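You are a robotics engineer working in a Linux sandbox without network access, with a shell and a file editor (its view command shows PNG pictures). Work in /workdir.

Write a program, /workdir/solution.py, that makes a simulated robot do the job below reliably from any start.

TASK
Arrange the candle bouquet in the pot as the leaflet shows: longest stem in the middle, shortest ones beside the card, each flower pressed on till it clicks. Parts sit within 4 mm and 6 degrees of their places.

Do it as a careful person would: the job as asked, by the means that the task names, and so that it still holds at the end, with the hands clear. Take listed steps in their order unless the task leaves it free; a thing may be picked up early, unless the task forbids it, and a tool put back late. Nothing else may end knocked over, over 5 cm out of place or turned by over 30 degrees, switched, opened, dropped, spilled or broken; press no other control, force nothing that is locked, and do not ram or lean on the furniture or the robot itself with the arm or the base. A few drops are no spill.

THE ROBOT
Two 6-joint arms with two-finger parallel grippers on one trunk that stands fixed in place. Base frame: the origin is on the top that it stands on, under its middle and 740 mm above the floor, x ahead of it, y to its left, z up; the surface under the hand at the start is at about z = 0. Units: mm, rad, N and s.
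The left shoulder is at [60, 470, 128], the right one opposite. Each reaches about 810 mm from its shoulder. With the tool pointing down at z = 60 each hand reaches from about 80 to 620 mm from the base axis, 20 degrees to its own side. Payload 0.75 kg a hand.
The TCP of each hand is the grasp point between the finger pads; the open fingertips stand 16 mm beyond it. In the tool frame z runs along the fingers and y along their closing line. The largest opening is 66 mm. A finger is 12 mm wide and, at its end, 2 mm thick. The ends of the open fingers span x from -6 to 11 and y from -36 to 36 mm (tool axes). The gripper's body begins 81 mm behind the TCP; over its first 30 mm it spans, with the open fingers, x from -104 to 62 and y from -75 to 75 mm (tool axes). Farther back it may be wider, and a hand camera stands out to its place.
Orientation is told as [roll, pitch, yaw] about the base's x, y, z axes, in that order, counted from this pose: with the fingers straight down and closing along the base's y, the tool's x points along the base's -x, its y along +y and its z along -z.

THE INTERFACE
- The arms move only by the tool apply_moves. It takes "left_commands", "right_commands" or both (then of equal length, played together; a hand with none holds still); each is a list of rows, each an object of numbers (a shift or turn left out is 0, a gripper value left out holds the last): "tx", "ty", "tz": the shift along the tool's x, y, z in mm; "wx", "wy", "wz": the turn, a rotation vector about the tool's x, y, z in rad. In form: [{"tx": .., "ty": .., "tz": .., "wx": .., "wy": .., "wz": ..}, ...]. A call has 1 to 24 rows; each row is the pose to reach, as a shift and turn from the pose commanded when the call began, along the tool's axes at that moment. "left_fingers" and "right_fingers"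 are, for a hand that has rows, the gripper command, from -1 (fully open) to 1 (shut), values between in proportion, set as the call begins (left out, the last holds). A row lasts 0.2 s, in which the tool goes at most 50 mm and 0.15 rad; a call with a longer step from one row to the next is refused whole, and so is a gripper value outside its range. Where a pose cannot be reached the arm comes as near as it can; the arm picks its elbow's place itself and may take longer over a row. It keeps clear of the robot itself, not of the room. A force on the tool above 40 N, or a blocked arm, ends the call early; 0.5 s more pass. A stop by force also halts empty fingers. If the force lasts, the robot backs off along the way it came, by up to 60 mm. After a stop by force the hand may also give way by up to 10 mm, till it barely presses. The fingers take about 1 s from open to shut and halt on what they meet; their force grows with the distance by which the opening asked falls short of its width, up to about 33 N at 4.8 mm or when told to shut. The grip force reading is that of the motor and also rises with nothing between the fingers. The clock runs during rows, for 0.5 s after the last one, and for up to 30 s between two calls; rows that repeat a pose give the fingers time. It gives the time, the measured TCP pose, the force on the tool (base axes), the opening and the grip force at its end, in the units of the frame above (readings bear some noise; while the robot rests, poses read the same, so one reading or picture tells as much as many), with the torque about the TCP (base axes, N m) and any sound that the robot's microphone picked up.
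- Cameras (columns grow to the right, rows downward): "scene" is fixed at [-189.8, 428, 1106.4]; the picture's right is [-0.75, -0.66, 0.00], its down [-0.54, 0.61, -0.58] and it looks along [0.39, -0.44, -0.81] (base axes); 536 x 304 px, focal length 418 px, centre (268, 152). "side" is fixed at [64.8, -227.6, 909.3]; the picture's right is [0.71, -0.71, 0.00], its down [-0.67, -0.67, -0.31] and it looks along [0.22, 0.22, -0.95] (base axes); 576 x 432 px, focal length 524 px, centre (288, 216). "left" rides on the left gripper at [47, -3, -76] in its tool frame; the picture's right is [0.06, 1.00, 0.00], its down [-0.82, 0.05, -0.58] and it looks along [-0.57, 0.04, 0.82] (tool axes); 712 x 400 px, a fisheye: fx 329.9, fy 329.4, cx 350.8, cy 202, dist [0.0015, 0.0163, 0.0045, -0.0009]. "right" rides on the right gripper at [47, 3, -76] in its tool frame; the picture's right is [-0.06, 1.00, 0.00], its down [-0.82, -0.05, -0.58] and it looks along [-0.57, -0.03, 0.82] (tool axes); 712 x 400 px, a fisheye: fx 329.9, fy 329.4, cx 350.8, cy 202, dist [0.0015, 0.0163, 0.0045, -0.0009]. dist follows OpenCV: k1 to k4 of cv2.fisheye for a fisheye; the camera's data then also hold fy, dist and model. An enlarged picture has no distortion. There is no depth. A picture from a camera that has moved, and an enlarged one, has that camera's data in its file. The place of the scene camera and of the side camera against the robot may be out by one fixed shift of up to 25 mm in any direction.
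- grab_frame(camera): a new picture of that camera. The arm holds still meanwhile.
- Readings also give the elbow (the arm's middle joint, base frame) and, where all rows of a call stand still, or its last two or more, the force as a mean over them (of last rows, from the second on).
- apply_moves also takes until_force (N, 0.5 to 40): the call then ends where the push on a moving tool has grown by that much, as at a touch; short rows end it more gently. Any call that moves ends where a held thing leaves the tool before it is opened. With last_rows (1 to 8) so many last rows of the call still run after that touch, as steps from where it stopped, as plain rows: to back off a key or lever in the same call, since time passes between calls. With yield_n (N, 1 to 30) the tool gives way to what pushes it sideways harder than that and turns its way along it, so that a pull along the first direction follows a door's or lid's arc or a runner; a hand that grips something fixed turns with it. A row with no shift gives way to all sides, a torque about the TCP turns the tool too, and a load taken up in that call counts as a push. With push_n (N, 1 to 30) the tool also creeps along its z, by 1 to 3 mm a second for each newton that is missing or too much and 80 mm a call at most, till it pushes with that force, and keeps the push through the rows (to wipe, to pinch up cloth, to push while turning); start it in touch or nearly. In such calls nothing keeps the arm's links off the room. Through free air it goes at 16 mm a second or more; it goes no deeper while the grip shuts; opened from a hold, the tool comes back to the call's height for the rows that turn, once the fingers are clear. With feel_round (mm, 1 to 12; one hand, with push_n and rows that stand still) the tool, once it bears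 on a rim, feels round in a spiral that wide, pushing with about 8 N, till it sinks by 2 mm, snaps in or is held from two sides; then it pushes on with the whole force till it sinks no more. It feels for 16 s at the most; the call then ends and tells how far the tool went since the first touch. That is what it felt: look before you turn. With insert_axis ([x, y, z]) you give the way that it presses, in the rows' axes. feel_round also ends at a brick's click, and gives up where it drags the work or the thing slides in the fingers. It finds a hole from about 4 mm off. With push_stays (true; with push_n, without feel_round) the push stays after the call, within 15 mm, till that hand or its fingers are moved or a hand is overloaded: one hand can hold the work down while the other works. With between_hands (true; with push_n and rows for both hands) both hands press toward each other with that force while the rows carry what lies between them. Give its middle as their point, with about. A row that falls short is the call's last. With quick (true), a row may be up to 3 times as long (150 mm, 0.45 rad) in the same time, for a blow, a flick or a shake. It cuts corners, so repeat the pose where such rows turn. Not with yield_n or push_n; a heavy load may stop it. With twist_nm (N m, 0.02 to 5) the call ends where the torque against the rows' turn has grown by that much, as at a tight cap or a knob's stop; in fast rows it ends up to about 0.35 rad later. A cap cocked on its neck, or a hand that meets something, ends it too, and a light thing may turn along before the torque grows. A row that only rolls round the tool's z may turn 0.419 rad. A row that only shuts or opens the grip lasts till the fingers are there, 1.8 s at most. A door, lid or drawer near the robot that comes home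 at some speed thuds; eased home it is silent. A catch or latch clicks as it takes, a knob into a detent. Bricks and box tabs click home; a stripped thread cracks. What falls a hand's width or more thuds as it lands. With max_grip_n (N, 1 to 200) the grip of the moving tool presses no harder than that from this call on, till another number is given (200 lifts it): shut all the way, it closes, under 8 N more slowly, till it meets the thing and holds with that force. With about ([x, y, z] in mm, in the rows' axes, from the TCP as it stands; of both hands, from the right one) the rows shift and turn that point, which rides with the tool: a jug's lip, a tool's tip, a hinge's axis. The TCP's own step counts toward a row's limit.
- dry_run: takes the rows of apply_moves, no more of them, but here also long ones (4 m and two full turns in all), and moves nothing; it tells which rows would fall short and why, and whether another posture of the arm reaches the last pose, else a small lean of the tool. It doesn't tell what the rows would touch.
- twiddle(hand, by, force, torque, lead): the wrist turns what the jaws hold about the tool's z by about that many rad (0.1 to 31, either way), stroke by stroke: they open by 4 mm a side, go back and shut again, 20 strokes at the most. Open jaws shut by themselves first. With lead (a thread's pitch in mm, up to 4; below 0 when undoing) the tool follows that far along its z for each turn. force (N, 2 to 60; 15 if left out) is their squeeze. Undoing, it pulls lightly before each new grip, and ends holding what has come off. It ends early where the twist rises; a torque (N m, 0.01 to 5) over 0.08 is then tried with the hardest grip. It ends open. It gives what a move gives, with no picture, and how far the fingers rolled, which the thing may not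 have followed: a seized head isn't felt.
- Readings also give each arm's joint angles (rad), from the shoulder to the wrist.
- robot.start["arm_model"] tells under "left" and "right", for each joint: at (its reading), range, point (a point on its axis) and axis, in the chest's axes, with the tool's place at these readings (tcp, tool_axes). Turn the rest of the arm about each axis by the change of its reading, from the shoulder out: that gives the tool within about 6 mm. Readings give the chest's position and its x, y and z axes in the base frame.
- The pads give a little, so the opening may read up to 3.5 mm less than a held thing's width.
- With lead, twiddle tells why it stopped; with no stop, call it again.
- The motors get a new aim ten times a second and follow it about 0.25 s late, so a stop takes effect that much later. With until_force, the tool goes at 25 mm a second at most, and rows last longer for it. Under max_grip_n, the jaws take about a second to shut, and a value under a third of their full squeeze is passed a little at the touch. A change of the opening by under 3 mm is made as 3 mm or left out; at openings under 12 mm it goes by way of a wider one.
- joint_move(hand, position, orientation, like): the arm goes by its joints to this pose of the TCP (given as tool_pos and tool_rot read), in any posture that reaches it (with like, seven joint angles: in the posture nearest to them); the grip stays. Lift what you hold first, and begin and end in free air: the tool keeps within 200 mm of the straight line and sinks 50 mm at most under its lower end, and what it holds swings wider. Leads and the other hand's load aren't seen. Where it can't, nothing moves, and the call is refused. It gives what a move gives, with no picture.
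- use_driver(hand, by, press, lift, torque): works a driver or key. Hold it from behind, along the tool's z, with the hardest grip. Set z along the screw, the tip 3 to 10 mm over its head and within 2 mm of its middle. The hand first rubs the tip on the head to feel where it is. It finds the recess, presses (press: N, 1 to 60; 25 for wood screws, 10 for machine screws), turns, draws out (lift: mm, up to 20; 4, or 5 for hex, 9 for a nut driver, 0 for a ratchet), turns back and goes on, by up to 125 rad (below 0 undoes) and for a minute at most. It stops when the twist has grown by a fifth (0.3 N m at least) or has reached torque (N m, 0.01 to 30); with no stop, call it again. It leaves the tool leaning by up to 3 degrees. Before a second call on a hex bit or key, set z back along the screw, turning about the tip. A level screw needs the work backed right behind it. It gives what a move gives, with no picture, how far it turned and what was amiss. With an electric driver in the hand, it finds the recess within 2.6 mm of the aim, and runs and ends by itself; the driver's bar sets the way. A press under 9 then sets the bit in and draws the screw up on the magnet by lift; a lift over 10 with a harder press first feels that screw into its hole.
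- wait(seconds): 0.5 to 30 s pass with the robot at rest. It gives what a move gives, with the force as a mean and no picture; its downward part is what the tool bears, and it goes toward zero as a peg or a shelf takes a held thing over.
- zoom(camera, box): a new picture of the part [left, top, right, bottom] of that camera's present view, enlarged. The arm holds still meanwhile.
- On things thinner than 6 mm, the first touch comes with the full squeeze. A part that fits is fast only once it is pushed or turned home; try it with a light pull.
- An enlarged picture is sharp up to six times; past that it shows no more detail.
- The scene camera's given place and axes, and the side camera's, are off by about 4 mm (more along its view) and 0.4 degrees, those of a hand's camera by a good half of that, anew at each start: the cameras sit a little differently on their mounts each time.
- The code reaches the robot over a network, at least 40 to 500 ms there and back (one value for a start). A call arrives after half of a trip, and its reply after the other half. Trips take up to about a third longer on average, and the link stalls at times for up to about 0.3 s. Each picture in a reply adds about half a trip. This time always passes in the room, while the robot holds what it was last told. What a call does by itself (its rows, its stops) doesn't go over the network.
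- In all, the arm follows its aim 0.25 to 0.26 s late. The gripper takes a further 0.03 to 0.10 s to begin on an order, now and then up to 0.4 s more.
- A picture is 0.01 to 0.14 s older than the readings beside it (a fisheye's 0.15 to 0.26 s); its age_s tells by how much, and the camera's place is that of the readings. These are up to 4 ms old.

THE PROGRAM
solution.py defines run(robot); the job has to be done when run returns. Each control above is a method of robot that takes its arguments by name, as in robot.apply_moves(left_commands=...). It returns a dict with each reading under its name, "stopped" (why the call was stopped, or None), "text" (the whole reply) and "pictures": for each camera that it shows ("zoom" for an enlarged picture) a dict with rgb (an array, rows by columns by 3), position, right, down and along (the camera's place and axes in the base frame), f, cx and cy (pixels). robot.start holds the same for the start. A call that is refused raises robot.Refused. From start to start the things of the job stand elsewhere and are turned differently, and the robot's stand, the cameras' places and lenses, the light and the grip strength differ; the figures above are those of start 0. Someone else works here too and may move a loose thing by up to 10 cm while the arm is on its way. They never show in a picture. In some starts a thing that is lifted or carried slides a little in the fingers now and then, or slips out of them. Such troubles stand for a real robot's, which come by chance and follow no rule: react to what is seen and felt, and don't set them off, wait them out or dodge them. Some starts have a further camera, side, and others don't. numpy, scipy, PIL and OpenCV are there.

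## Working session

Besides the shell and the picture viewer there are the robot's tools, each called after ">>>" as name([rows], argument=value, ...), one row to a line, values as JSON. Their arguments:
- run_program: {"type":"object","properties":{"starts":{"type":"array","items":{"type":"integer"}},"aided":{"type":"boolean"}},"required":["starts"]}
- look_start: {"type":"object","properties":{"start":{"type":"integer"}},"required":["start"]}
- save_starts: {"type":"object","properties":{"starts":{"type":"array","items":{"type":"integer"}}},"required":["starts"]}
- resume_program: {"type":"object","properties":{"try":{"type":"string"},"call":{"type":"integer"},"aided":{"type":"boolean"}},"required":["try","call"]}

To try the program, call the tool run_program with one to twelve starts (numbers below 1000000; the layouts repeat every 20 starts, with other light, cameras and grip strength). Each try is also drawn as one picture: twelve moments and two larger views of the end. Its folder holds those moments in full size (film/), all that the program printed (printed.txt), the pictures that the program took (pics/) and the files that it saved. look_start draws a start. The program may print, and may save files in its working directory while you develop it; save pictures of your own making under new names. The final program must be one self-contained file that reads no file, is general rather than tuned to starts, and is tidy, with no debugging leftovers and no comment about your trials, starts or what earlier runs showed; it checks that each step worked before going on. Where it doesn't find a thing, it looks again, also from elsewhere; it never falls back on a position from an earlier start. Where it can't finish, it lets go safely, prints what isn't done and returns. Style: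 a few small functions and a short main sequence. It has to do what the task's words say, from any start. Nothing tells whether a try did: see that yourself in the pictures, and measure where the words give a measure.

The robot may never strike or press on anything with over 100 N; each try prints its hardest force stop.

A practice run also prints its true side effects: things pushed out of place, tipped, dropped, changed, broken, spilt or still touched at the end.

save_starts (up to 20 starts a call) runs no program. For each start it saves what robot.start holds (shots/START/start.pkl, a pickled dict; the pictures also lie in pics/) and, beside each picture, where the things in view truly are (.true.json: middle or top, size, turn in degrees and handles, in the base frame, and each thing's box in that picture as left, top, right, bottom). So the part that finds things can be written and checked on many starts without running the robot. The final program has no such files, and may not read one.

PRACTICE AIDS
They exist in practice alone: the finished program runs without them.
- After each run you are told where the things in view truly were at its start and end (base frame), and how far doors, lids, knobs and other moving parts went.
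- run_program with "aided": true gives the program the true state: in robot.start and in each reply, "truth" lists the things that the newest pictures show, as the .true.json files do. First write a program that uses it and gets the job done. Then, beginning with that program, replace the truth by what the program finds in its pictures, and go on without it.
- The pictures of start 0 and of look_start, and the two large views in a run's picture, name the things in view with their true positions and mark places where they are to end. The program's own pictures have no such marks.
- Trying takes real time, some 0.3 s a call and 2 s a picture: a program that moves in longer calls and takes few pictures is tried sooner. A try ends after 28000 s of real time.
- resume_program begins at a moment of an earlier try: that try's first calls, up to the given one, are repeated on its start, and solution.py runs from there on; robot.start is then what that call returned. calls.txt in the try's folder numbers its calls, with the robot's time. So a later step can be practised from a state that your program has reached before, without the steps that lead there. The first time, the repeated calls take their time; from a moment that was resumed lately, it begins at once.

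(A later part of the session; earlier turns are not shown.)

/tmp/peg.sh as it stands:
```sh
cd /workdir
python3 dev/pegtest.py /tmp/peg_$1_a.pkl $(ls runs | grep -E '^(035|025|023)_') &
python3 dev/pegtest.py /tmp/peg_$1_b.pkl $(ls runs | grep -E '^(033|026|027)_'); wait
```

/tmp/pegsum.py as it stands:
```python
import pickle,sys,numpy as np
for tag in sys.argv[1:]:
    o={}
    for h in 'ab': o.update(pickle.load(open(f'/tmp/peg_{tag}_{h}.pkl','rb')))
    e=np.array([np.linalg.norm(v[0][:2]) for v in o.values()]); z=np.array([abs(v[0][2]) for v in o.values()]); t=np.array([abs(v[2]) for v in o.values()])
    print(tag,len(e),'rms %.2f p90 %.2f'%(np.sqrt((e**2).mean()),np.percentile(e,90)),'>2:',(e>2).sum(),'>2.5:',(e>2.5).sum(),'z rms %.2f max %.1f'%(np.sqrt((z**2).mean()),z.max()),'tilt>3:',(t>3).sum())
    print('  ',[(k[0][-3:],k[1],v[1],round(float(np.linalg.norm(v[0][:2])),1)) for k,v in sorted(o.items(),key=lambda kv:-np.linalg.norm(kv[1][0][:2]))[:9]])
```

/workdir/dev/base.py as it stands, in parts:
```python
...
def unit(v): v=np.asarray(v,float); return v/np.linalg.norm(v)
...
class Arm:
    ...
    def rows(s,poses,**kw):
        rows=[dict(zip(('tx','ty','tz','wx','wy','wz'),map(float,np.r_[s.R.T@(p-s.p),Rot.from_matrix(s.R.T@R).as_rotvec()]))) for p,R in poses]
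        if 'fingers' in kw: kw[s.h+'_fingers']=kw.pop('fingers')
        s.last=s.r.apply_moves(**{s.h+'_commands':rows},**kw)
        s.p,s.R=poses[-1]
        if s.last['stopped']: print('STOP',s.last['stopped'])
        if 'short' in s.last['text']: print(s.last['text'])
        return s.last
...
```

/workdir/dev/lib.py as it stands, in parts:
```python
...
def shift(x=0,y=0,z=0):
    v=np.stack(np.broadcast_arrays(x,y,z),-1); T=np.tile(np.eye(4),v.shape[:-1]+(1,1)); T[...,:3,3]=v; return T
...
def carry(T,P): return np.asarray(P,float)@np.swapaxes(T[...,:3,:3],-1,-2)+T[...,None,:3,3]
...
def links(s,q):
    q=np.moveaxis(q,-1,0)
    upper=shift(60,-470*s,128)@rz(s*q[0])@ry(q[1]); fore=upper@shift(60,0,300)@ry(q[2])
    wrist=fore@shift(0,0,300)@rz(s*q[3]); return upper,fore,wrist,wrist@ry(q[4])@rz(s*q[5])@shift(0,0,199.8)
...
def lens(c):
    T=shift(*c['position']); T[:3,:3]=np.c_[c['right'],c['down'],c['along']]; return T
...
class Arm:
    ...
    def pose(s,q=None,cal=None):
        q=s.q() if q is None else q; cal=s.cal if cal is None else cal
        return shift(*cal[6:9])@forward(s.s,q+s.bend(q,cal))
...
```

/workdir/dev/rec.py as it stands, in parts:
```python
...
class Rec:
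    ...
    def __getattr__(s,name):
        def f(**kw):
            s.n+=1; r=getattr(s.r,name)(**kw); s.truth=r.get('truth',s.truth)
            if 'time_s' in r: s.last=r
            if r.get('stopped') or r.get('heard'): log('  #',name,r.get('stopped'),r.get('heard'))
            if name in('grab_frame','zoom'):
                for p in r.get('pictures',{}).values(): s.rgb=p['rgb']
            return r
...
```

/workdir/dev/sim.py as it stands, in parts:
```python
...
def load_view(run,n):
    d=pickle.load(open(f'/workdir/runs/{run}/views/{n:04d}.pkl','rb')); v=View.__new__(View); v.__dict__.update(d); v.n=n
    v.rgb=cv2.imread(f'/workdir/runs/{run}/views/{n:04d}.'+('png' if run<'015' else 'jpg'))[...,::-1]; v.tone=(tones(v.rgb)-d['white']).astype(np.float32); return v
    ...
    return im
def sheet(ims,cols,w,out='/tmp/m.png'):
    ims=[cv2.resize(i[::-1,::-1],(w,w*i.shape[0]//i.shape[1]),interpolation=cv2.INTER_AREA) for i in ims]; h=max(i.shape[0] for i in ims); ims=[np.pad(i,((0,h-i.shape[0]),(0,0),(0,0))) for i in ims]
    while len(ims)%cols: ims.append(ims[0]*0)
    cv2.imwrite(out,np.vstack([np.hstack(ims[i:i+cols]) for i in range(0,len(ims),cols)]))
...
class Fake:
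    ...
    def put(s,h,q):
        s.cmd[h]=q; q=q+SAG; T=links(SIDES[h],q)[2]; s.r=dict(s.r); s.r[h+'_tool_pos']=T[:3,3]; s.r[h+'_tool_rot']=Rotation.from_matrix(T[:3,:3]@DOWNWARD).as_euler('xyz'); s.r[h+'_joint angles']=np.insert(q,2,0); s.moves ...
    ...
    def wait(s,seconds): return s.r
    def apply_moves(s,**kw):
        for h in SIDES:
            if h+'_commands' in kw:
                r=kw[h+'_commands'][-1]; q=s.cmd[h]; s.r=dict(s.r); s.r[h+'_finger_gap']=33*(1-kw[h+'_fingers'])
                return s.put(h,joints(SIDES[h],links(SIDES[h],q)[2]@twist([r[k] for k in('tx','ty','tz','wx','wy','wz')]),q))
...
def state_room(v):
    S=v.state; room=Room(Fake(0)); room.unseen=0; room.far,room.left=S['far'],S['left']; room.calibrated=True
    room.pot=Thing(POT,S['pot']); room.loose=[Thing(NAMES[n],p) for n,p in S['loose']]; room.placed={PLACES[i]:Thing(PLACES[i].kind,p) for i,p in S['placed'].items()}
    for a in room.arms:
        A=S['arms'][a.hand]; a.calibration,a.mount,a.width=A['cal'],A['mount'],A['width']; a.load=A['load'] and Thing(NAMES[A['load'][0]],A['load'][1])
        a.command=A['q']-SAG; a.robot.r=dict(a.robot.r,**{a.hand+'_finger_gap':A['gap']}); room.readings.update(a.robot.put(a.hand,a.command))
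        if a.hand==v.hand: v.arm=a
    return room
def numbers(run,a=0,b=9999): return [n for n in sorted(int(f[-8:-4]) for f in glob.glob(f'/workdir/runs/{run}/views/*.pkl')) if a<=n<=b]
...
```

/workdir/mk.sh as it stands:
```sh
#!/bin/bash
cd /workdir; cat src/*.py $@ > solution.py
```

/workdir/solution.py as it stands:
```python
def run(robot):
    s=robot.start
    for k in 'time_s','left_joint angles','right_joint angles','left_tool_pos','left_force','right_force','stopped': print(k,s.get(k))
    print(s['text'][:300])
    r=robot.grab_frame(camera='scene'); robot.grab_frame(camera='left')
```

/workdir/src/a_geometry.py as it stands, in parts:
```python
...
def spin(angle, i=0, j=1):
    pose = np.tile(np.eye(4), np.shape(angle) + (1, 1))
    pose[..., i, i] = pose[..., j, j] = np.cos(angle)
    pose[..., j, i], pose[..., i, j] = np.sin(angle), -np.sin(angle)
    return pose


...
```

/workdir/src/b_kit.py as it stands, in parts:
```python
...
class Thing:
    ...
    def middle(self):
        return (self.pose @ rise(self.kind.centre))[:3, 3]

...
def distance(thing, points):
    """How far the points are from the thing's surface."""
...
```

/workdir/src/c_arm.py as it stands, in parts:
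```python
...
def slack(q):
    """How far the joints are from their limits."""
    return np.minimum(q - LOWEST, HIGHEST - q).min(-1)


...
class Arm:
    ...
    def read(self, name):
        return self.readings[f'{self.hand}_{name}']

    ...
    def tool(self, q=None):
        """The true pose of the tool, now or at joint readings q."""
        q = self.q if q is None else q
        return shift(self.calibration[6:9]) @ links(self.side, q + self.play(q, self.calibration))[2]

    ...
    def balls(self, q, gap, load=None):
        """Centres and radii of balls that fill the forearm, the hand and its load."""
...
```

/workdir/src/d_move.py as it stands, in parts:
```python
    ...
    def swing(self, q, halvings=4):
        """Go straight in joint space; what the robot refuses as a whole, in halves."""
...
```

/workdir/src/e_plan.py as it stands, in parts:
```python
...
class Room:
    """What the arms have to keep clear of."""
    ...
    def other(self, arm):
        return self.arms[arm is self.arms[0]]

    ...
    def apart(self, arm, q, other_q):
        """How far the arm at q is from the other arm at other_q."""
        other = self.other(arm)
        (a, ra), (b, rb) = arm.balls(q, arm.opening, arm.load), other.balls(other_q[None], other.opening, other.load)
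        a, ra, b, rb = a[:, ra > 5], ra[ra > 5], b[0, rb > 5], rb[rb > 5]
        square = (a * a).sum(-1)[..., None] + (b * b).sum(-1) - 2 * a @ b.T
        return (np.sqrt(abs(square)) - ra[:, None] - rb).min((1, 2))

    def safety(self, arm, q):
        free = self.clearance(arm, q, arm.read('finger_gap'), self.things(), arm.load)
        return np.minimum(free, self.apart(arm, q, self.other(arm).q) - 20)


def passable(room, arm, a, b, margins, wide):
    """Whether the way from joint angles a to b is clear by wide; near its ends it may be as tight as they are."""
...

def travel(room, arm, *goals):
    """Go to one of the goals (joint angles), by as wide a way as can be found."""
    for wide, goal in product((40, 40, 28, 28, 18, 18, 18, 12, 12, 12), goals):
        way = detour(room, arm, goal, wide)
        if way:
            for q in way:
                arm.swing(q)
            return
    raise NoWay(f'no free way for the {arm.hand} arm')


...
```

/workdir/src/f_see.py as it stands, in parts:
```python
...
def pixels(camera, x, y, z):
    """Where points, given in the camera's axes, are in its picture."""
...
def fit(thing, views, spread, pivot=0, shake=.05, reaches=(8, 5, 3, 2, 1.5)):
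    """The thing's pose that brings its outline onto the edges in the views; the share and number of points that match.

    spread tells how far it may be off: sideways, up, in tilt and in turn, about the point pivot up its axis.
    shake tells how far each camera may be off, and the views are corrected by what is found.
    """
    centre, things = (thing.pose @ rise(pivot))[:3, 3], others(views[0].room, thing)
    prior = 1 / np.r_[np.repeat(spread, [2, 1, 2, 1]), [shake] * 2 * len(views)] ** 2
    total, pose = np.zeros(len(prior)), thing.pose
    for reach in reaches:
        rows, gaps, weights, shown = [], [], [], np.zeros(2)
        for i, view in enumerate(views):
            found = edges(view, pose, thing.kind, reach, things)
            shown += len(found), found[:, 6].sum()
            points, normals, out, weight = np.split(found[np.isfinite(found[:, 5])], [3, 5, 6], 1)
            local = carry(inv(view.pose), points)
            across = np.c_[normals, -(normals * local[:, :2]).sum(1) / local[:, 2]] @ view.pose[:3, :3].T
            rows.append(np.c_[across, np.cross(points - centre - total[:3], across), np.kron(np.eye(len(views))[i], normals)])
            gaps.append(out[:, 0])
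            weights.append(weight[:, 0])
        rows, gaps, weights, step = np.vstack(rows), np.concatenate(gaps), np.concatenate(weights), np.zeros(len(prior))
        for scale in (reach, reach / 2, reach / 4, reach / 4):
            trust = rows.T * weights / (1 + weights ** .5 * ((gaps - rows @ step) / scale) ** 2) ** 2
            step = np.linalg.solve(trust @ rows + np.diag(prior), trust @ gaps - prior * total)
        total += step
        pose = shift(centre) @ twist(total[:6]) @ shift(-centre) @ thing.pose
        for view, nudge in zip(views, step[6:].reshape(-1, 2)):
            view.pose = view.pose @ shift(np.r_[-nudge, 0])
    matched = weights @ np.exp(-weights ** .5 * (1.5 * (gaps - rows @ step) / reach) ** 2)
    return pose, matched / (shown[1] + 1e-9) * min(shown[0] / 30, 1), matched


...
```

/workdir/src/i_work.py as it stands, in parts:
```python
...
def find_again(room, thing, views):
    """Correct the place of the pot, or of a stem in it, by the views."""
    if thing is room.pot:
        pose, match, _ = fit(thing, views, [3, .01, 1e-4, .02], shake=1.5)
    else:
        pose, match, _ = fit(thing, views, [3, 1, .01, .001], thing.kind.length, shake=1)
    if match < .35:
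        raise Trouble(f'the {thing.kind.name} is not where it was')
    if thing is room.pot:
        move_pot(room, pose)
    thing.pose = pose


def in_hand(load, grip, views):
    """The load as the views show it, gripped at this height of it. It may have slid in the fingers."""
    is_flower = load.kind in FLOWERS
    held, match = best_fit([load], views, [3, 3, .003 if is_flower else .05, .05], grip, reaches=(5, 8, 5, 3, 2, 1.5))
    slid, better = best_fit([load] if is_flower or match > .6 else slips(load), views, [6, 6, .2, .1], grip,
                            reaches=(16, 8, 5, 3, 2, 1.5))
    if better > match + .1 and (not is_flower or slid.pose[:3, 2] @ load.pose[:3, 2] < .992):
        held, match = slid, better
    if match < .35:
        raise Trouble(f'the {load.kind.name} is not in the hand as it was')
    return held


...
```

```bash
cd /workdir
python3 - <<'E'
exec(open('/workdir/dev/sim.py').read())
np.set_printoptions(precision=3)
for n in numbers('035_start233',955,990):
    v=load_view('035_start233',n); print(n,v.hand,{h:a['q'] for h,a in v.state['arms'].items()})
E
ls runs/036_start233 runs/036_start233/pics
```

```text
960 left {'left': array([ 0.35 , -0.305,  1.502,  0.006,  1.799, -1.197]), 'right': array([ 1.413,  0.538,  1.314, -0.587,  1.171, -1.658])}
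965 left {'left': array([ 0.965, -0.085,  1.696,  0.286,  1.007, -0.609]), 'right': array([ 1.378,  0.115,  1.757, -0.577,  1.152, -1.622])}
969 left {'left': array([ 1.963, -0.156,  1.865, -0.782,  1.292,  1.695]), 'right': array([ 1.377,  0.114,  1.757, -0.576,  1.15 , -1.623])}
984 left {'left': array([ 0.485, -0.266,  1.568,  0.243,  1.818, -1.24 ]), 'right': array([ 0.354, -0.303,  1.509, -0.006,  1.794, -1.199])}
987 left {'left': array([ 1.166, -0.054,  1.373, -0.232,  1.635, -2.228]), 'right': array([ 0.355, -0.304,  1.507, -0.006,  1.794, -1.199])}
990 left {'left': array([ 0.145,  0.078,  1.16 ,  0.396,  1.752, -2.344]), 'right': array([ 0.355, -0.305,  1.508, -0.007,  1.793, -1.199])}
runs/036_start233:
calls.txt
film
film.png
pics
printed.txt
solution.py

runs/036_start233/pics:
1036_scene.json
1036_scene.png
1037_left.json
1037_left.png
```

```bash
cd /workdir && ./mk.sh dev/rec.py; cat > /tmp/r233.py <<'E'
exec(open('/workdir/dev/sim.py').read())
np.set_printoptions(precision=2)
room=state_room(load_view('035_start233',969)); arm=room.arms[0]; other=room.arms[1]
room.readings.update(other.robot.put('right',np.array([1.396, 0.175, 1.775, -0.63, 1.134, -1.548])-SAG))
a=np.array([0.56, -0.264, 1.41, -0.394, 1.806, -0.19]); b=np.array([0.803, 0.763, 0.693, -2.197, -1.468, 0.658])
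Q=a+np.outer(np.linspace(0,1.3,27),b-a)
things=[room.pot,*room.placed.values()]
for s,q in zip(np.linspace(0,1.3,27),Q):
    c,r=arm.balls(q[None],66); print('%.2f'%s,q,'tcp',arm.tool(q)[:3,3].round(),'safety %.0f bouquet %.0f apart %.0f'%(room.safety(arm,q[None])[0],min((distance(t,c)-r).min() for t in things),room.apart(arm,q[None],other.q)[0]),'slack %.2f'%slack(q))
print(room.far)
E
python3 /tmp/r233.py
```

```text
0.00 [ 0.56 -0.26  1.41 -0.39  1.81 -0.19] tcp [343. 382. 377.] safety 98 bouquet 393 apart 378 slack 0.29
0.05 [ 0.57 -0.21  1.37 -0.48  1.64 -0.15] tcp [387. 370. 390.] safety 107 bouquet 383 apart 378 slack 0.46
0.10 [ 0.58 -0.16  1.34 -0.57  1.48 -0.11] tcp [428. 355. 407.] safety 116 bouquet 376 apart 381 slack 0.62
0.15 [ 0.6  -0.11  1.3  -0.66  1.31 -0.06] tcp [465. 336. 426.] safety 125 bouquet 371 apart 386 slack 0.79
0.20 [ 0.61 -0.06  1.27 -0.75  1.15 -0.02] tcp [496. 313. 448.] safety 122 bouquet 367 apart 384 slack 0.77
0.25 [ 0.62 -0.01  1.23 -0.84  0.99  0.02] tcp [521. 286. 470.] safety 97 bouquet 363 apart 375 slack 0.73
0.30 [ 0.63  0.04  1.19 -0.93  0.82  0.06] tcp [540. 254. 490.] safety 80 bouquet 357 apart 366 slack 0.69
0.35 [ 0.65  0.1   1.16 -1.03  0.66  0.11] tcp [552. 219. 508.] safety 68 bouquet 349 apart 357 slack 0.66
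0.40 [ 0.66  0.15  1.12 -1.12  0.5   0.15] tcp [557. 180. 521.] safety 63 bouquet 338 apart 347 slack 0.62
0.45 [ 0.67  0.2   1.09 -1.21  0.33  0.19] tcp [555. 139. 528.] safety 64 bouquet 324 apart 338 slack 0.59
0.50 [ 0.68  0.25  1.05 -1.3   0.17  0.23] tcp [548.  98. 529.] safety 72 bouquet 306 apart 328 slack 0.55
0.55 [ 0.69  0.3   1.02 -1.39  0.01  0.28] tcp [535.  57. 522.] safety 85 bouquet 284 apart 302 slack 0.52
0.60 [ 0.71  0.35  0.98 -1.48 -0.16  0.32] tcp [517.  19. 507.] safety 103 bouquet 258 apart 274 slack 0.48
0.65 [ 0.72  0.4   0.94 -1.57 -0.32  0.36] tcp [496. -15. 485.] safety 124 bouquet 229 apart 247 slack 0.44
0.70 [ 0.73  0.45  0.91 -1.66 -0.49  0.4 ] tcp [473. -44. 456.] safety 132 bouquet 199 apart 221 slack 0.41
0.75 [ 0.74  0.51  0.87 -1.75 -0.65  0.45] tcp [448. -66. 421.] safety 143 bouquet 168 apart 197 slack 0.37
0.80 [ 0.75  0.56  0.84 -1.84 -0.81  0.49] tcp [423. -81. 382.] safety 131 bouquet 131 apart 177 slack 0.34
0.85 [ 0.77  0.61  0.8  -1.93 -0.98  0.53] tcp [399. -88. 340.] safety 95 bouquet 95 apart 145 slack 0.30
0.90 [ 0.78  0.66  0.76 -2.02 -1.14  0.57] tcp [377. -86. 297.] safety 58 bouquet 58 apart 117 slack 0.26
0.95 [ 0.79  0.71  0.73 -2.11 -1.3   0.62] tcp [357. -77. 255.] safety 27 bouquet 27 apart 98 slack 0.23
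1.00 [ 0.8   0.76  0.69 -2.2  -1.47  0.66] tcp [340. -60. 215.] safety -8 bouquet -8 apart 84 slack 0.19
1.05 [ 0.82  0.81  0.66 -2.29 -1.63  0.7 ] tcp [326. -38. 181.] safety -2 bouquet -2 apart 68 slack 0.12
1.10 [ 0.83  0.87  0.62 -2.38 -1.8   0.74] tcp [315. -12. 151.] safety -19 bouquet -19 apart 65 slack -0.05
1.15 [ 0.84  0.92  0.59 -2.47 -1.96  0.79] tcp [308.  17. 129.] safety -9 bouquet -9 apart 57 slack -0.21
1.20 [ 0.85  0.97  0.55 -2.56 -2.12  0.83] tcp [303.  46. 113.] safety -4 bouquet -4 apart 65 slack -0.37
1.25 [ 0.86  1.02  0.51 -2.65 -2.29  0.87] tcp [300.  75. 105.] safety 4 bouquet 4 apart 73 slack -0.54
1.30 [ 0.88  1.07  0.48 -2.74 -2.45  0.91] tcp [299. 100. 104.] safety 22 bouquet 22 apart 82 slack -0.70
440
```

View /workdir/runs/036_start233/film.png

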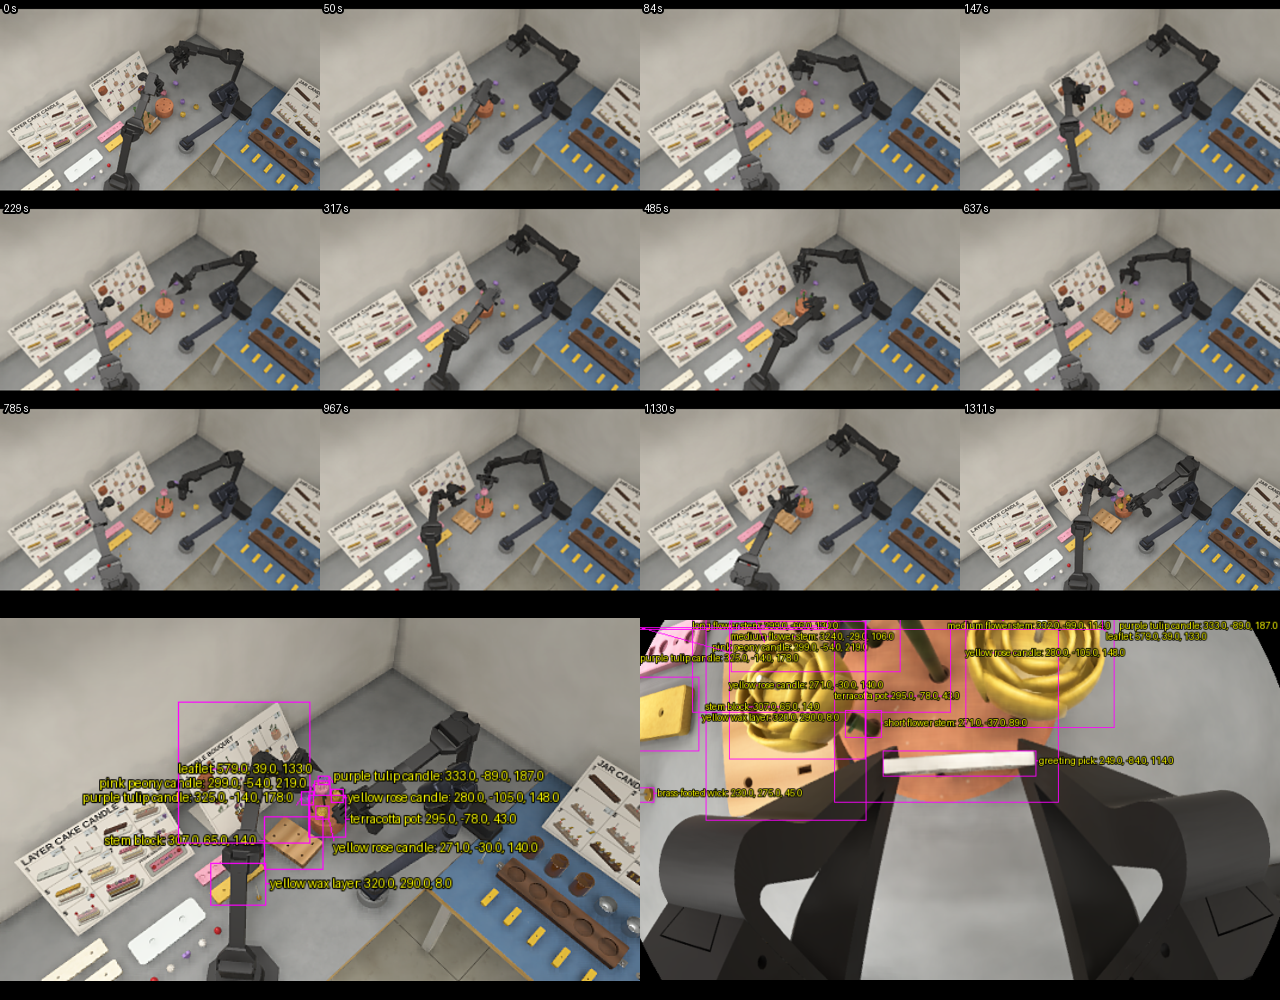

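```bash
cd /workdir && cat > solution.py <<'E'
def run(robot):
    def show(r): print([r.get(k) for k in ('time_s','left_joint angles','left_tool_pos','left_tool_rot','left_force','stopped')])
    show(robot.start)
    print(robot.dry_run(left_commands=[{'tz':0}])['text'][:400])
    show(robot.apply_moves(left_commands=[{'tz':-20},{'tz':-40},{'tz':-60},{'tz':-80},{'tz':-80},{'tz':-80}]))
    show(robot.wait(seconds=1))
E
python3 - <<'E'
import pickle
s=pickle.load(open('/workdir/shots/233/start.pkl','rb'))
m=s['arm_model']['left']
print([(j['range']) for j in (m['joints'] if isinstance(m,dict) and 'joints' in m else m)])
E
```

```text
Traceback (most recent call last):
  File "<stdin>", line 4, in <module>
TypeError: string indices must be integers, not 'str'
```

>>> resume_program(try="035_start233", call=972)

```text
start 233: the program ran to its end; ended at 1314 s after 3 calls; force stops 0; side effects: fb pick is still touched; picture: runs/038_start233/film.png
truly, at the start (base frame, mm): terracotta pot middle [293.0, -82.0, 38.0], turned -85.0 degrees; long flower stem middle [364.0, 109.0, 86.0], turned -81.0 degrees; medium flower stem middle [373.0, 51.0, 67.0], turned -81.0 degrees; medium flower stem middle [305.0, 98.0, 67.0], turned -81.0 degrees; short flower stem middle [313.0, 42.0, 48.0], turned -81.0 degrees; short flower stem middle [246.0, 89.0, 48.0], turned -81.0 degrees; greeting pick middle [254.0, 33.0, 38.0], turned -81.0 degrees; pink peony candle middle [402.0, -177.0, 20.0], turned -6.0 degrees; purple tulip candle middle [253.0, -222.0, 23.0], turned -81.0 degrees; purple tulip candle middle [410.0, -306.0, 17.0], turned -173.0 degrees; yellow rose candle middle [177.0, -148.0, 19.0], turned -179.0 degrees; yellow rose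 candle middle [158.0, -261.0, 19.0], turned -160.0 degrees; stem block middle [309.0, 70.0, 14.0], turned -81.0 degrees; leaflet middle [579.0, 39.0, 133.0], turned -86.0 degrees; brass-footed wick middle [230.0, 275.0, 45.0], turned -90.0 degrees; yellow wax layer middle [320.0, 290.0, 8.0], turned -90.0 degrees
truly, at the end (base frame, mm): terracotta pot middle [293.0, -82.0, 38.0], turned -85.0 degrees; long flower stem middle [296.0, -79.0, 125.0], turned -55.0 degrees; medium flower stem middle [326.0, -112.0, 106.0], turned -74.0 degrees; medium flower stem middle [320.0, -44.0, 106.0], turned -52.0 degrees; short flower stem middle [270.0, -46.0, 87.0], turned 53.0 degrees; short flower stem middle [276.0, -122.0, 87.0], turned -90.0 degrees; greeting pick middle [246.0, -87.0, 110.0], turned -85.0 degrees; pink peony candle middle [296.0, -76.0, 215.0], turned -81.0 degrees; purple tulip candle middle [318.0, -43.0, 180.0], turned -65.0 degrees; purple tulip candle middle [324.0, -111.0, 180.0], turned -49.0 degrees; yellow rose candle middle [270.0, -46.0, 139.0], turned 160.0 degrees; yellow rose candle middle [276.0, -122.0, 139.0], turned 87.0 degrees; stem block middle [307.0, 65.0, 14.0], turned -80.0 degrees; leaflet middle [579.0, 39.0, 133.0], turned -86.0 degrees; pink wax layer middle [405.0, 290.0, 7.0], turned -90.0 degrees; yellow wax layer middle [320.0, 290.0, 8.0], turned -90.0 degrees
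[1310.3, [0.78, 0.831, 0.0, 0.726, -2.264, -1.478, 0.6], [366.3, -48.0, 163.2], [0.817, -0.385, 2.833], [-2.8, 2.5, 0.8], None]
every row is in reach
[1312.2, [0.668, 0.843, 0.0, 0.529, -2.26, -1.684, 0.675], [404.9, 2.5, 213.9], [0.806, -0.386, 2.836], [-13.1, 9.7, -3.9], None]
[1313.7, [0.668, 0.845, 0.0, 0.529, -2.26, -1.684, 0.675], [404.9, 2.5, 214.0], [0.806, -0.386, 2.836], [-11.6, 9.0, -3.7], None]
```

```bash
cd /workdir && ./mk.sh dev/rec.py; sed -i 's/b=np.array(\[0.803.*$/b=np.array([0.78, 0.831, 0.726, -2.264, -1.478, 0.6])/; s/np.linspace(0,1.3,27)/np.linspace(.8,1,11)/g' /tmp/r233.py; cat >> /tmp/r233.py <<'E'
print([(t.kind.name,t.middle.round()) for t in things if t.kind in FLOWERS],arm.calibration[:6],arm.calibration[6:9])
print('passable',[passable(room,arm,a,b,room.safety(arm,np.array([a,b])),w) for w in (40,28,18,12)])
for lag in .02,.04,.06,.08,.1:
  out=[]
  for j in range(6):
    for sg in (1,-1):
        S=np.linspace(.6,1.2,61); Q=a+(S[:,None]-lag*sg*(np.arange(6)==j)).clip(0,1)*(b-a); c,r=arm.balls(Q,66); out.append(min((distance(t,c)-r).min() for t in things))
  print(lag,np.round(out))
E
python3 /tmp/r233.py; python3 -c "
import pickle
s=pickle.load(open('/workdir/shots/233/start.pkl','rb')); print(str(s['arm_model']['left'])[:1200])"
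```

```text
0.80 [ 0.74  0.61  0.86 -1.89 -0.82  0.44] tcp [444. -82. 327.] safety 113 bouquet 113 apart 157 slack 0.36
0.82 [ 0.74  0.63  0.85 -1.93 -0.89  0.46] tcp [434. -84. 309.] safety 98 bouquet 98 apart 148 slack 0.35
0.84 [ 0.74  0.66  0.84 -1.96 -0.95  0.47] tcp [424. -85. 291.] safety 84 bouquet 84 apart 140 slack 0.34
0.86 [ 0.75  0.68  0.82 -2.   -1.02  0.49] tcp [415. -85. 273.] safety 70 bouquet 70 apart 133 slack 0.32
0.88 [ 0.75  0.7   0.81 -2.04 -1.08  0.51] tcp [405. -83. 255.] safety 56 bouquet 56 apart 126 slack 0.31
0.90 [ 0.76  0.72  0.79 -2.08 -1.15  0.52] tcp [396. -80. 237.] safety 44 bouquet 44 apart 121 slack 0.29
0.92 [ 0.76  0.74  0.78 -2.11 -1.22  0.54] tcp [388. -76. 220.] safety 35 bouquet 35 apart 117 slack 0.28
0.94 [ 0.77  0.77  0.77 -2.15 -1.28  0.55] tcp [380. -70. 202.] safety 29 bouquet 29 apart 114 slack 0.27
0.96 [ 0.77  0.79  0.75 -2.19 -1.35  0.57] tcp [372. -64. 186.] safety 24 bouquet 24 apart 109 slack 0.25
0.98 [ 0.78  0.81  0.74 -2.23 -1.41  0.58] tcp [364. -56. 170.] safety 20 bouquet 20 apart 105 slack 0.24
1.00 [ 0.78  0.83  0.73 -2.26 -1.48  0.6 ] tcp [358. -47. 155.] safety 18 bouquet 18 apart 99 slack 0.23
440
[('peony', array([297., -78., 212.])), ('tulip', array([321., -42., 177.])), ('tulip', array([ 327., -111.,  177.])), ('rose', array([271., -44., 136.])), ('rose', array([ 277., -120.,  137.]))] [ 0.01  0.   -0.   -0.04 -0.02 -0.01] [-2.86 -0.79 -0.68]
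passable [True, True, True, True]
0.02 [18. 17. 17. 18. 17. 18. 15. 18. 18. 14. 18. 18.]
0.04 [18. 17. 16. 18. 14. 18.  8. 18. 18.  9. 17. 18.]
0.06 [18. 17. 13. 18. 12. 18.  3. 18. 18.  2. 16. 18.]
0.08 [18. 17. 12. 18. 11. 18. -3. 18. 18. -1. 16. 18.]
0.1 [18. 17. 12. 18. 10. 18. -5. 18. 18. -4. 15. 18.]
{'at': [1.09362, 0.65345, 0.0, 0.45728, 0.00122, 2.04762, 1.08821], 'range': [[-3.05433, 3.05433], [-1.81514, 1.22173], [0.0, 0.0], [0.03491, 3.10669], [-3.05433, 3.05433], [-1.8326, 2.19911], [-3.05433, 3.05433]], 'point': [[60.0, 470.0, -48.0], [60.0, 470.0, 0.0], [60.0, 470.0, 0.0], [165.5, 266.0, 202.0], [247.7, 106.8, 290.9], [288.9, 27.2, 335.3], [288.0, 28.7, 230.5]], 'axis': [[0.0, 0.0, -1.0], [0.8883, 0.4592, 0.0], [0.0, 0.0, 0.0], [0.8883, 0.4592, 0.0], [-0.4114, 0.7959, -0.4441], [0.8886, 0.4587, -0.0011], [0.0086, -0.0143, 0.9999]], 'slides': [False, False, False, False, False, False, False], 'tcp': [287.3, 30.1, 135.6], 'tool_axes': [[-1.0, 0.0051, 0.0079], [0.0052, 0.9999, 0.0142], [-0.0078, 0.0143, -0.9999]]}
```

```bash
cd /workdir && cat > dev/bow.py <<'E'

def run(robot):
    room=Room(robot); arm=room.arms[0]
    a=np.array([.56,-.56,1.41,-.39,1.81,-.19]); b=np.array([.78,.4,.726,-2.26,-1.48,.6])
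    for q in a,b:
        t=room.readings['time_s']; arm.swing(q,0); print(t,room.readings['time_s'],arm.q.round(2),room.readings['text'].split('time_s')[0])
E
./mk.sh dev/bow.py
```

```text
(no output)
```

>>> run_program(starts=[233], aided=true)

```text
start 233: the program ran to its end; ended at 7 s after 2 calls; force stops 0; side effects: none; picture: runs/039_start233/film.png
truly, at the start (base frame, mm): terracotta pot middle [293.0, -82.0, 38.0], turned -85.0 degrees; long flower stem middle [364.0, 109.0, 86.0], turned -81.0 degrees; medium flower stem middle [373.0, 51.0, 67.0], turned -81.0 degrees; medium flower stem middle [305.0, 98.0, 67.0], turned -81.0 degrees; short flower stem middle [313.0, 42.0, 48.0], turned -81.0 degrees; short flower stem middle [246.0, 89.0, 48.0], turned -81.0 degrees; greeting pick middle [254.0, 33.0, 38.0], turned -81.0 degrees; pink peony candle middle [402.0, -177.0, 20.0], turned -6.0 degrees; purple tulip candle middle [253.0, -222.0, 23.0], turned -81.0 degrees; purple tulip candle middle [410.0, -306.0, 17.0], turned -173.0 degrees; yellow rose candle middle [177.0, -148.0, 19.0], turned -179.0 degrees; yellow rose candle middle [158.0, -261.0, 19.0], turned -160.0 degrees; stem block middle [309.0, 70.0, 14.0], turned -81.0 degrees; leaflet middle [579.0, 39.0, 133.0], turned -86.0 degrees; brass-footed wick middle [230.0, 275.0, 45.0], turned -90.0 degrees; yellow wax layer middle [320.0, 290.0, 8.0], turned -90.0 degrees
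truly, at the end (base frame, mm): terracotta pot middle [293.0, -82.0, 38.0], turned -85.0 degrees; long flower stem middle [364.0, 109.0, 86.0], turned -81.0 degrees; medium flower stem middle [373.0, 51.0, 67.0], turned -81.0 degrees; medium flower stem middle [305.0, 98.0, 67.0], turned -81.0 degrees; short flower stem middle [313.0, 42.0, 48.0], turned -81.0 degrees; short flower stem middle [246.0, 89.0, 48.0], turned -81.0 degrees; greeting pick middle [254.0, 33.0, 38.0], turned -81.0 degrees; pink peony candle middle [402.0, -177.0, 20.0], turned -6.0 degrees; purple tulip candle middle [253.0, -222.0, 23.0], turned -81.0 degrees; purple tulip candle middle [410.0, -306.0, 17.0], turned -173.0 degrees; yellow rose candle middle [177.0, -148.0, 19.0], turned -179.0 degrees; yellow rose candle middle [158.0, -261.0, 19.0], turned -160.0 degrees; stem block middle [309.0, 70.0, 14.0], turned -81.0 degrees; leaflet middle [579.0, 39.0, 133.0], turned -86.0 degrees
0.0 2.1 [ 0.57 -0.57  1.4  -0.39  1.81 -0.18] 
2.1 6.8 [ 0.78  0.39  0.73 -2.26 -1.48  0.59]
```

```bash
cd /workdir && ./mk.sh dev/rec.py; ls runs/039_start233/film; cat > /tmp/bowv.py <<'E'
exec(open('/workdir/dev/sim.py').read())
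room=Room(Fake(233)); arm=room.arms[0]; cam=room.readings['pictures']['scene']
a=np.array([.56,-.56,1.41,-.39,1.81,-.19]); b=np.array([.78,.4,.726,-2.26,-1.48,.6])
Q=np.linspace(a,b,21); E,W,T=links(-1,Q); ims=[]
P=lambda X:pixels(cam,*carry(inv(lens(cam)),X).T)
way=T[:,:3,3]; print('bow',norm(way-np.linspace(way[0],way[-1],21),axis=1).max(), 'line',norm(np.cross(way-way[0],unit(way[-1]-way[0])),axis=1).max())
for f in sorted(glob.glob('/workdir/runs/039_start233/film/*.png')):
    im=cv2.imread(f); k=im.shape[1]/cam['rgb'].shape[1]; im=cv2.resize(im,None,fx=1.5/k,fy=1.5/k)
    for X,c in (T,(0,255,0)),(W,(0,0,255)):
        for p in P(X[:,:3,3])*1.5: cv2.circle(im,tuple(p.round().astype(int)),2,c,-1)
    cv2.putText(im,f[-9:],(160,20),0,.6,(255,0,0),2); ims.append(im[:400,150:600])
while len(ims)%3: ims.append(ims[0]*0)
cv2.imwrite('/tmp/m.png',np.vstack([np.hstack(ims[i:i+3]) for i in range(0,len(ims),3)][-3:]))
E
python3 /tmp/bowv.py
```

```text
00_0s.png
01_0s.png
02_0s.png
03_7s.png
04_7s.png
05_7s.png
06_7s.png
07_7s.png
08_7s.png
09_7s.png
10_7s.png
11_7s.png
bow 309.41424655569307 line 309.2560094532603
```

View /tmp/m.png

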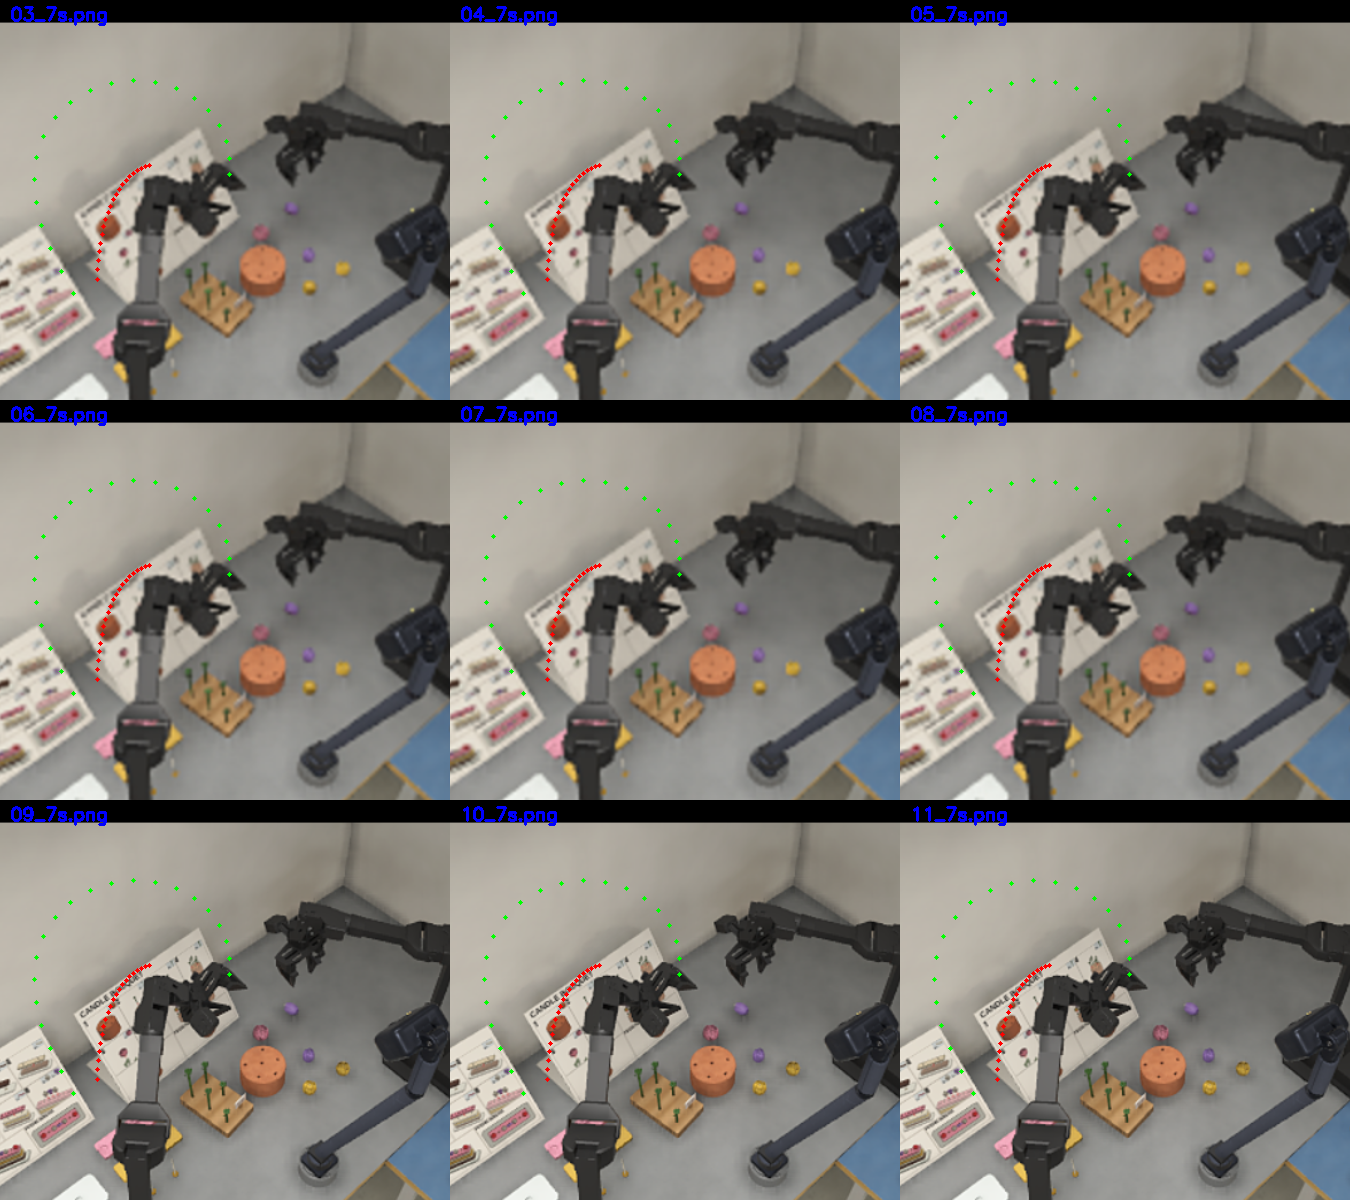

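```bash
cd /workdir && python3 - <<'E'
def sub(p,a,b):
    s=open(p).read(); assert s.count(a)==1,(p,a); open(p,'w').write(s.replace(a,b))
sub('src/e_plan.py','''def travel(room, arm, *goals):''','''def stages(arm, a, b):
    """Stops on the way from joint angles a to b. Where the tool would bow out or sag, the robot takes a way of its own."""
    way = arm.tool(np.linspace(a, b, 9))[:, :3, 3]
    bow, sag = norm(way - np.linspace(way[0], way[-1], 9), axis=1).max(), way[[0, -1], 2].min() - way[:, 2].min()
    if bow < 80 and sag < 25 and abs(b - a).max() < 1.8:
        return [b]
    middle = a + (b - a) * (.5 if abs(a[4] + b[4]) > .15 or a[4] * b[4] > 0 else .35)     # not with the wrist straight
    return stages(arm, a, middle) + stages(arm, middle, b)


def travel(room, arm, *goals):''')
sub('src/e_plan.py','''            for q in way:
                arm.swing(q)
''','''            for corner in way:
                for q in stages(arm, arm.q, corner):
                    arm.swing(q)
''')
s=open('src/e_plan.py').read()
s=s.replace("def stages(arm, a, b)","def stops(arm, a, b)").replace("stages(arm, a, middle) + stages(arm, middle, b)","stops(arm, a, middle) + stops(arm, middle, b)").replace("in stages(arm, arm.q, corner)","in stops(arm, arm.q, corner)")
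open('src/e_plan.py','w').write(s)
sub('src/f_see.py','''    shake tells how far each camera may be off, and the views are corrected by what is found.
''','''    shake tells how far each camera may be off (or: sideways and up), and the views are corrected by what is found.
''')
sub('src/f_see.py','''    prior = 1 / np.r_[np.repeat(spread, [2, 1, 2, 1]), [shake] * 2 * len(views)] ** 2
''','''    prior = 1 / np.r_[np.repeat(spread, [2, 1, 2, 1]), np.resize(shake, 2 * len(views))] ** 2
    upright = [spin(np.arctan2(-view.pose[2, 0], view.pose[2, 1]))[:2, :2] for view in views]
''')
sub('src/f_see.py','''            rows.append(np.c_[across, np.cross(points - centre - total[:3], across), np.kron(np.eye(len(views))[i], normals)])
''','''            nudged = np.kron(np.eye(len(views))[i], normals @ upright[i])
            rows.append(np.c_[across, np.cross(points - centre - total[:3], across), nudged])
''')
sub('src/f_see.py','''        for view, nudge in zip(views, step[6:].reshape(-1, 2)):
            view.pose = view.pose @ shift(np.r_[-nudge, 0])
''','''        for view, axes, nudge in zip(views, upright, step[6:].reshape(-1, 2)):
            view.pose = view.pose @ shift(np.r_[-axes @ nudge, 0])
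''')
E
for v in A B C; do case $v in A) S='(.05, 1)'; F=1;; B) S='(.05, 1)'; F='(1, 3)';; C) S='.05'; F='(1, 3)';; esac
cat > /tmp/patch.py <<E
src=open('/workdir/src/i_work.py').read().replace("reaches=(5, 8, 5, 3, 2, 1.5))","shake=$S,reaches=(5, 8, 5, 3, 2, 1.5))").replace("reaches=(16, 8, 5, 3, 2, 1.5))","shake=$S,reaches=(16, 8, 5, 3, 2, 1.5))").replace("thing.kind.length, shake=1)","thing.kind.length, shake=$F)")
exec(src)
E
PATCH=/tmp/patch.py bash /tmp/peg.sh $v; done; bash /tmp/peg.sh same; python3 /tmp/pegsum.py old same A B C
```

```text
old 315 rms 1.10 p90 1.53 >2: 13 >2.5: 8 z rms 1.18 max 3.6 tilt>3: 13
   [('t71', 669, 'tulip', 5.3), ('211', 1064, 'rose', 4.1), ('211', 1140, 'rose', 4.1), ('211', 1152, 'rose', 3.9), ('211', 1074, 'rose', 3.8), ('211', 1011, 'rose', 3.8), ('211', 981, 'rose', 3.1), ('t77', 808, 'rose', 2.9), ('211', 543, 'peony', 2.5)]
same 315 rms 1.10 p90 1.53 >2: 13 >2.5: 8 z rms 1.18 max 3.6 tilt>3: 13
   [('t71', 669, 'tulip', 5.3), ('211', 1064, 'rose', 4.1), ('211', 1140, 'rose', 4.1), ('211', 1152, 'rose', 3.9), ('211', 1074, 'rose', 3.8), ('211', 1011, 'rose', 3.8), ('211', 981, 'rose', 3.1), ('t77', 808, 'rose', 2.9), ('211', 543, 'peony', 2.5)]
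A 315 rms 0.96 p90 1.35 >2: 5 >2.5: 2 z rms 1.16 max 2.6 tilt>3: 12
   [('t61', 831, 'rose', 5.8), ('t71', 669, 'tulip', 3.6), ('t92', 1073, 'rose', 2.4), ('211', 1128, 'rose', 2.2), ('t63', 893, 'rose', 2.0), ('t89', 1197, 'rose', 2.0), ('211', 1074, 'rose', 1.9), ('t81', 937, 'peony', 1.9), ('211', 1152, 'rose', 1.8)]
B 315 rms 0.96 p90 1.33 >2: 6 >2.5: 2 z rms 1.28 max 2.8 tilt>3: 12
   [('t61', 831, 'rose', 5.3), ('t71', 669, 'tulip', 4.2), ('211', 1128, 'rose', 2.2), ('t89', 1197, 'rose', 2.2), ('t71', 679, 'tulip', 2.2), ('t63', 893, 'rose', 2.1), ('208', 759, 'tulip', 1.9), ('t72', 839, 'rose', 1.8), ('211', 1152, 'rose', 1.8)]
C 315 rms 0.97 p90 1.42 >2: 7 >2.5: 3 z rms 1.33 max 3.5 tilt>3: 12
   [('t71', 669, 'tulip', 4.3), ('208', 759, 'tulip', 3.3), ('t71', 679, 'tulip', 2.6), ('211', 1128, 'rose', 2.3), ('t72', 839, 'rose', 2.1), ('t92', 984, 'tulip', 2.1), ('t72', 747, 'tulip', 2.0), ('t81', 937, 'peony', 1.9), ('208', 680, 'tulip', 1.9)]
```

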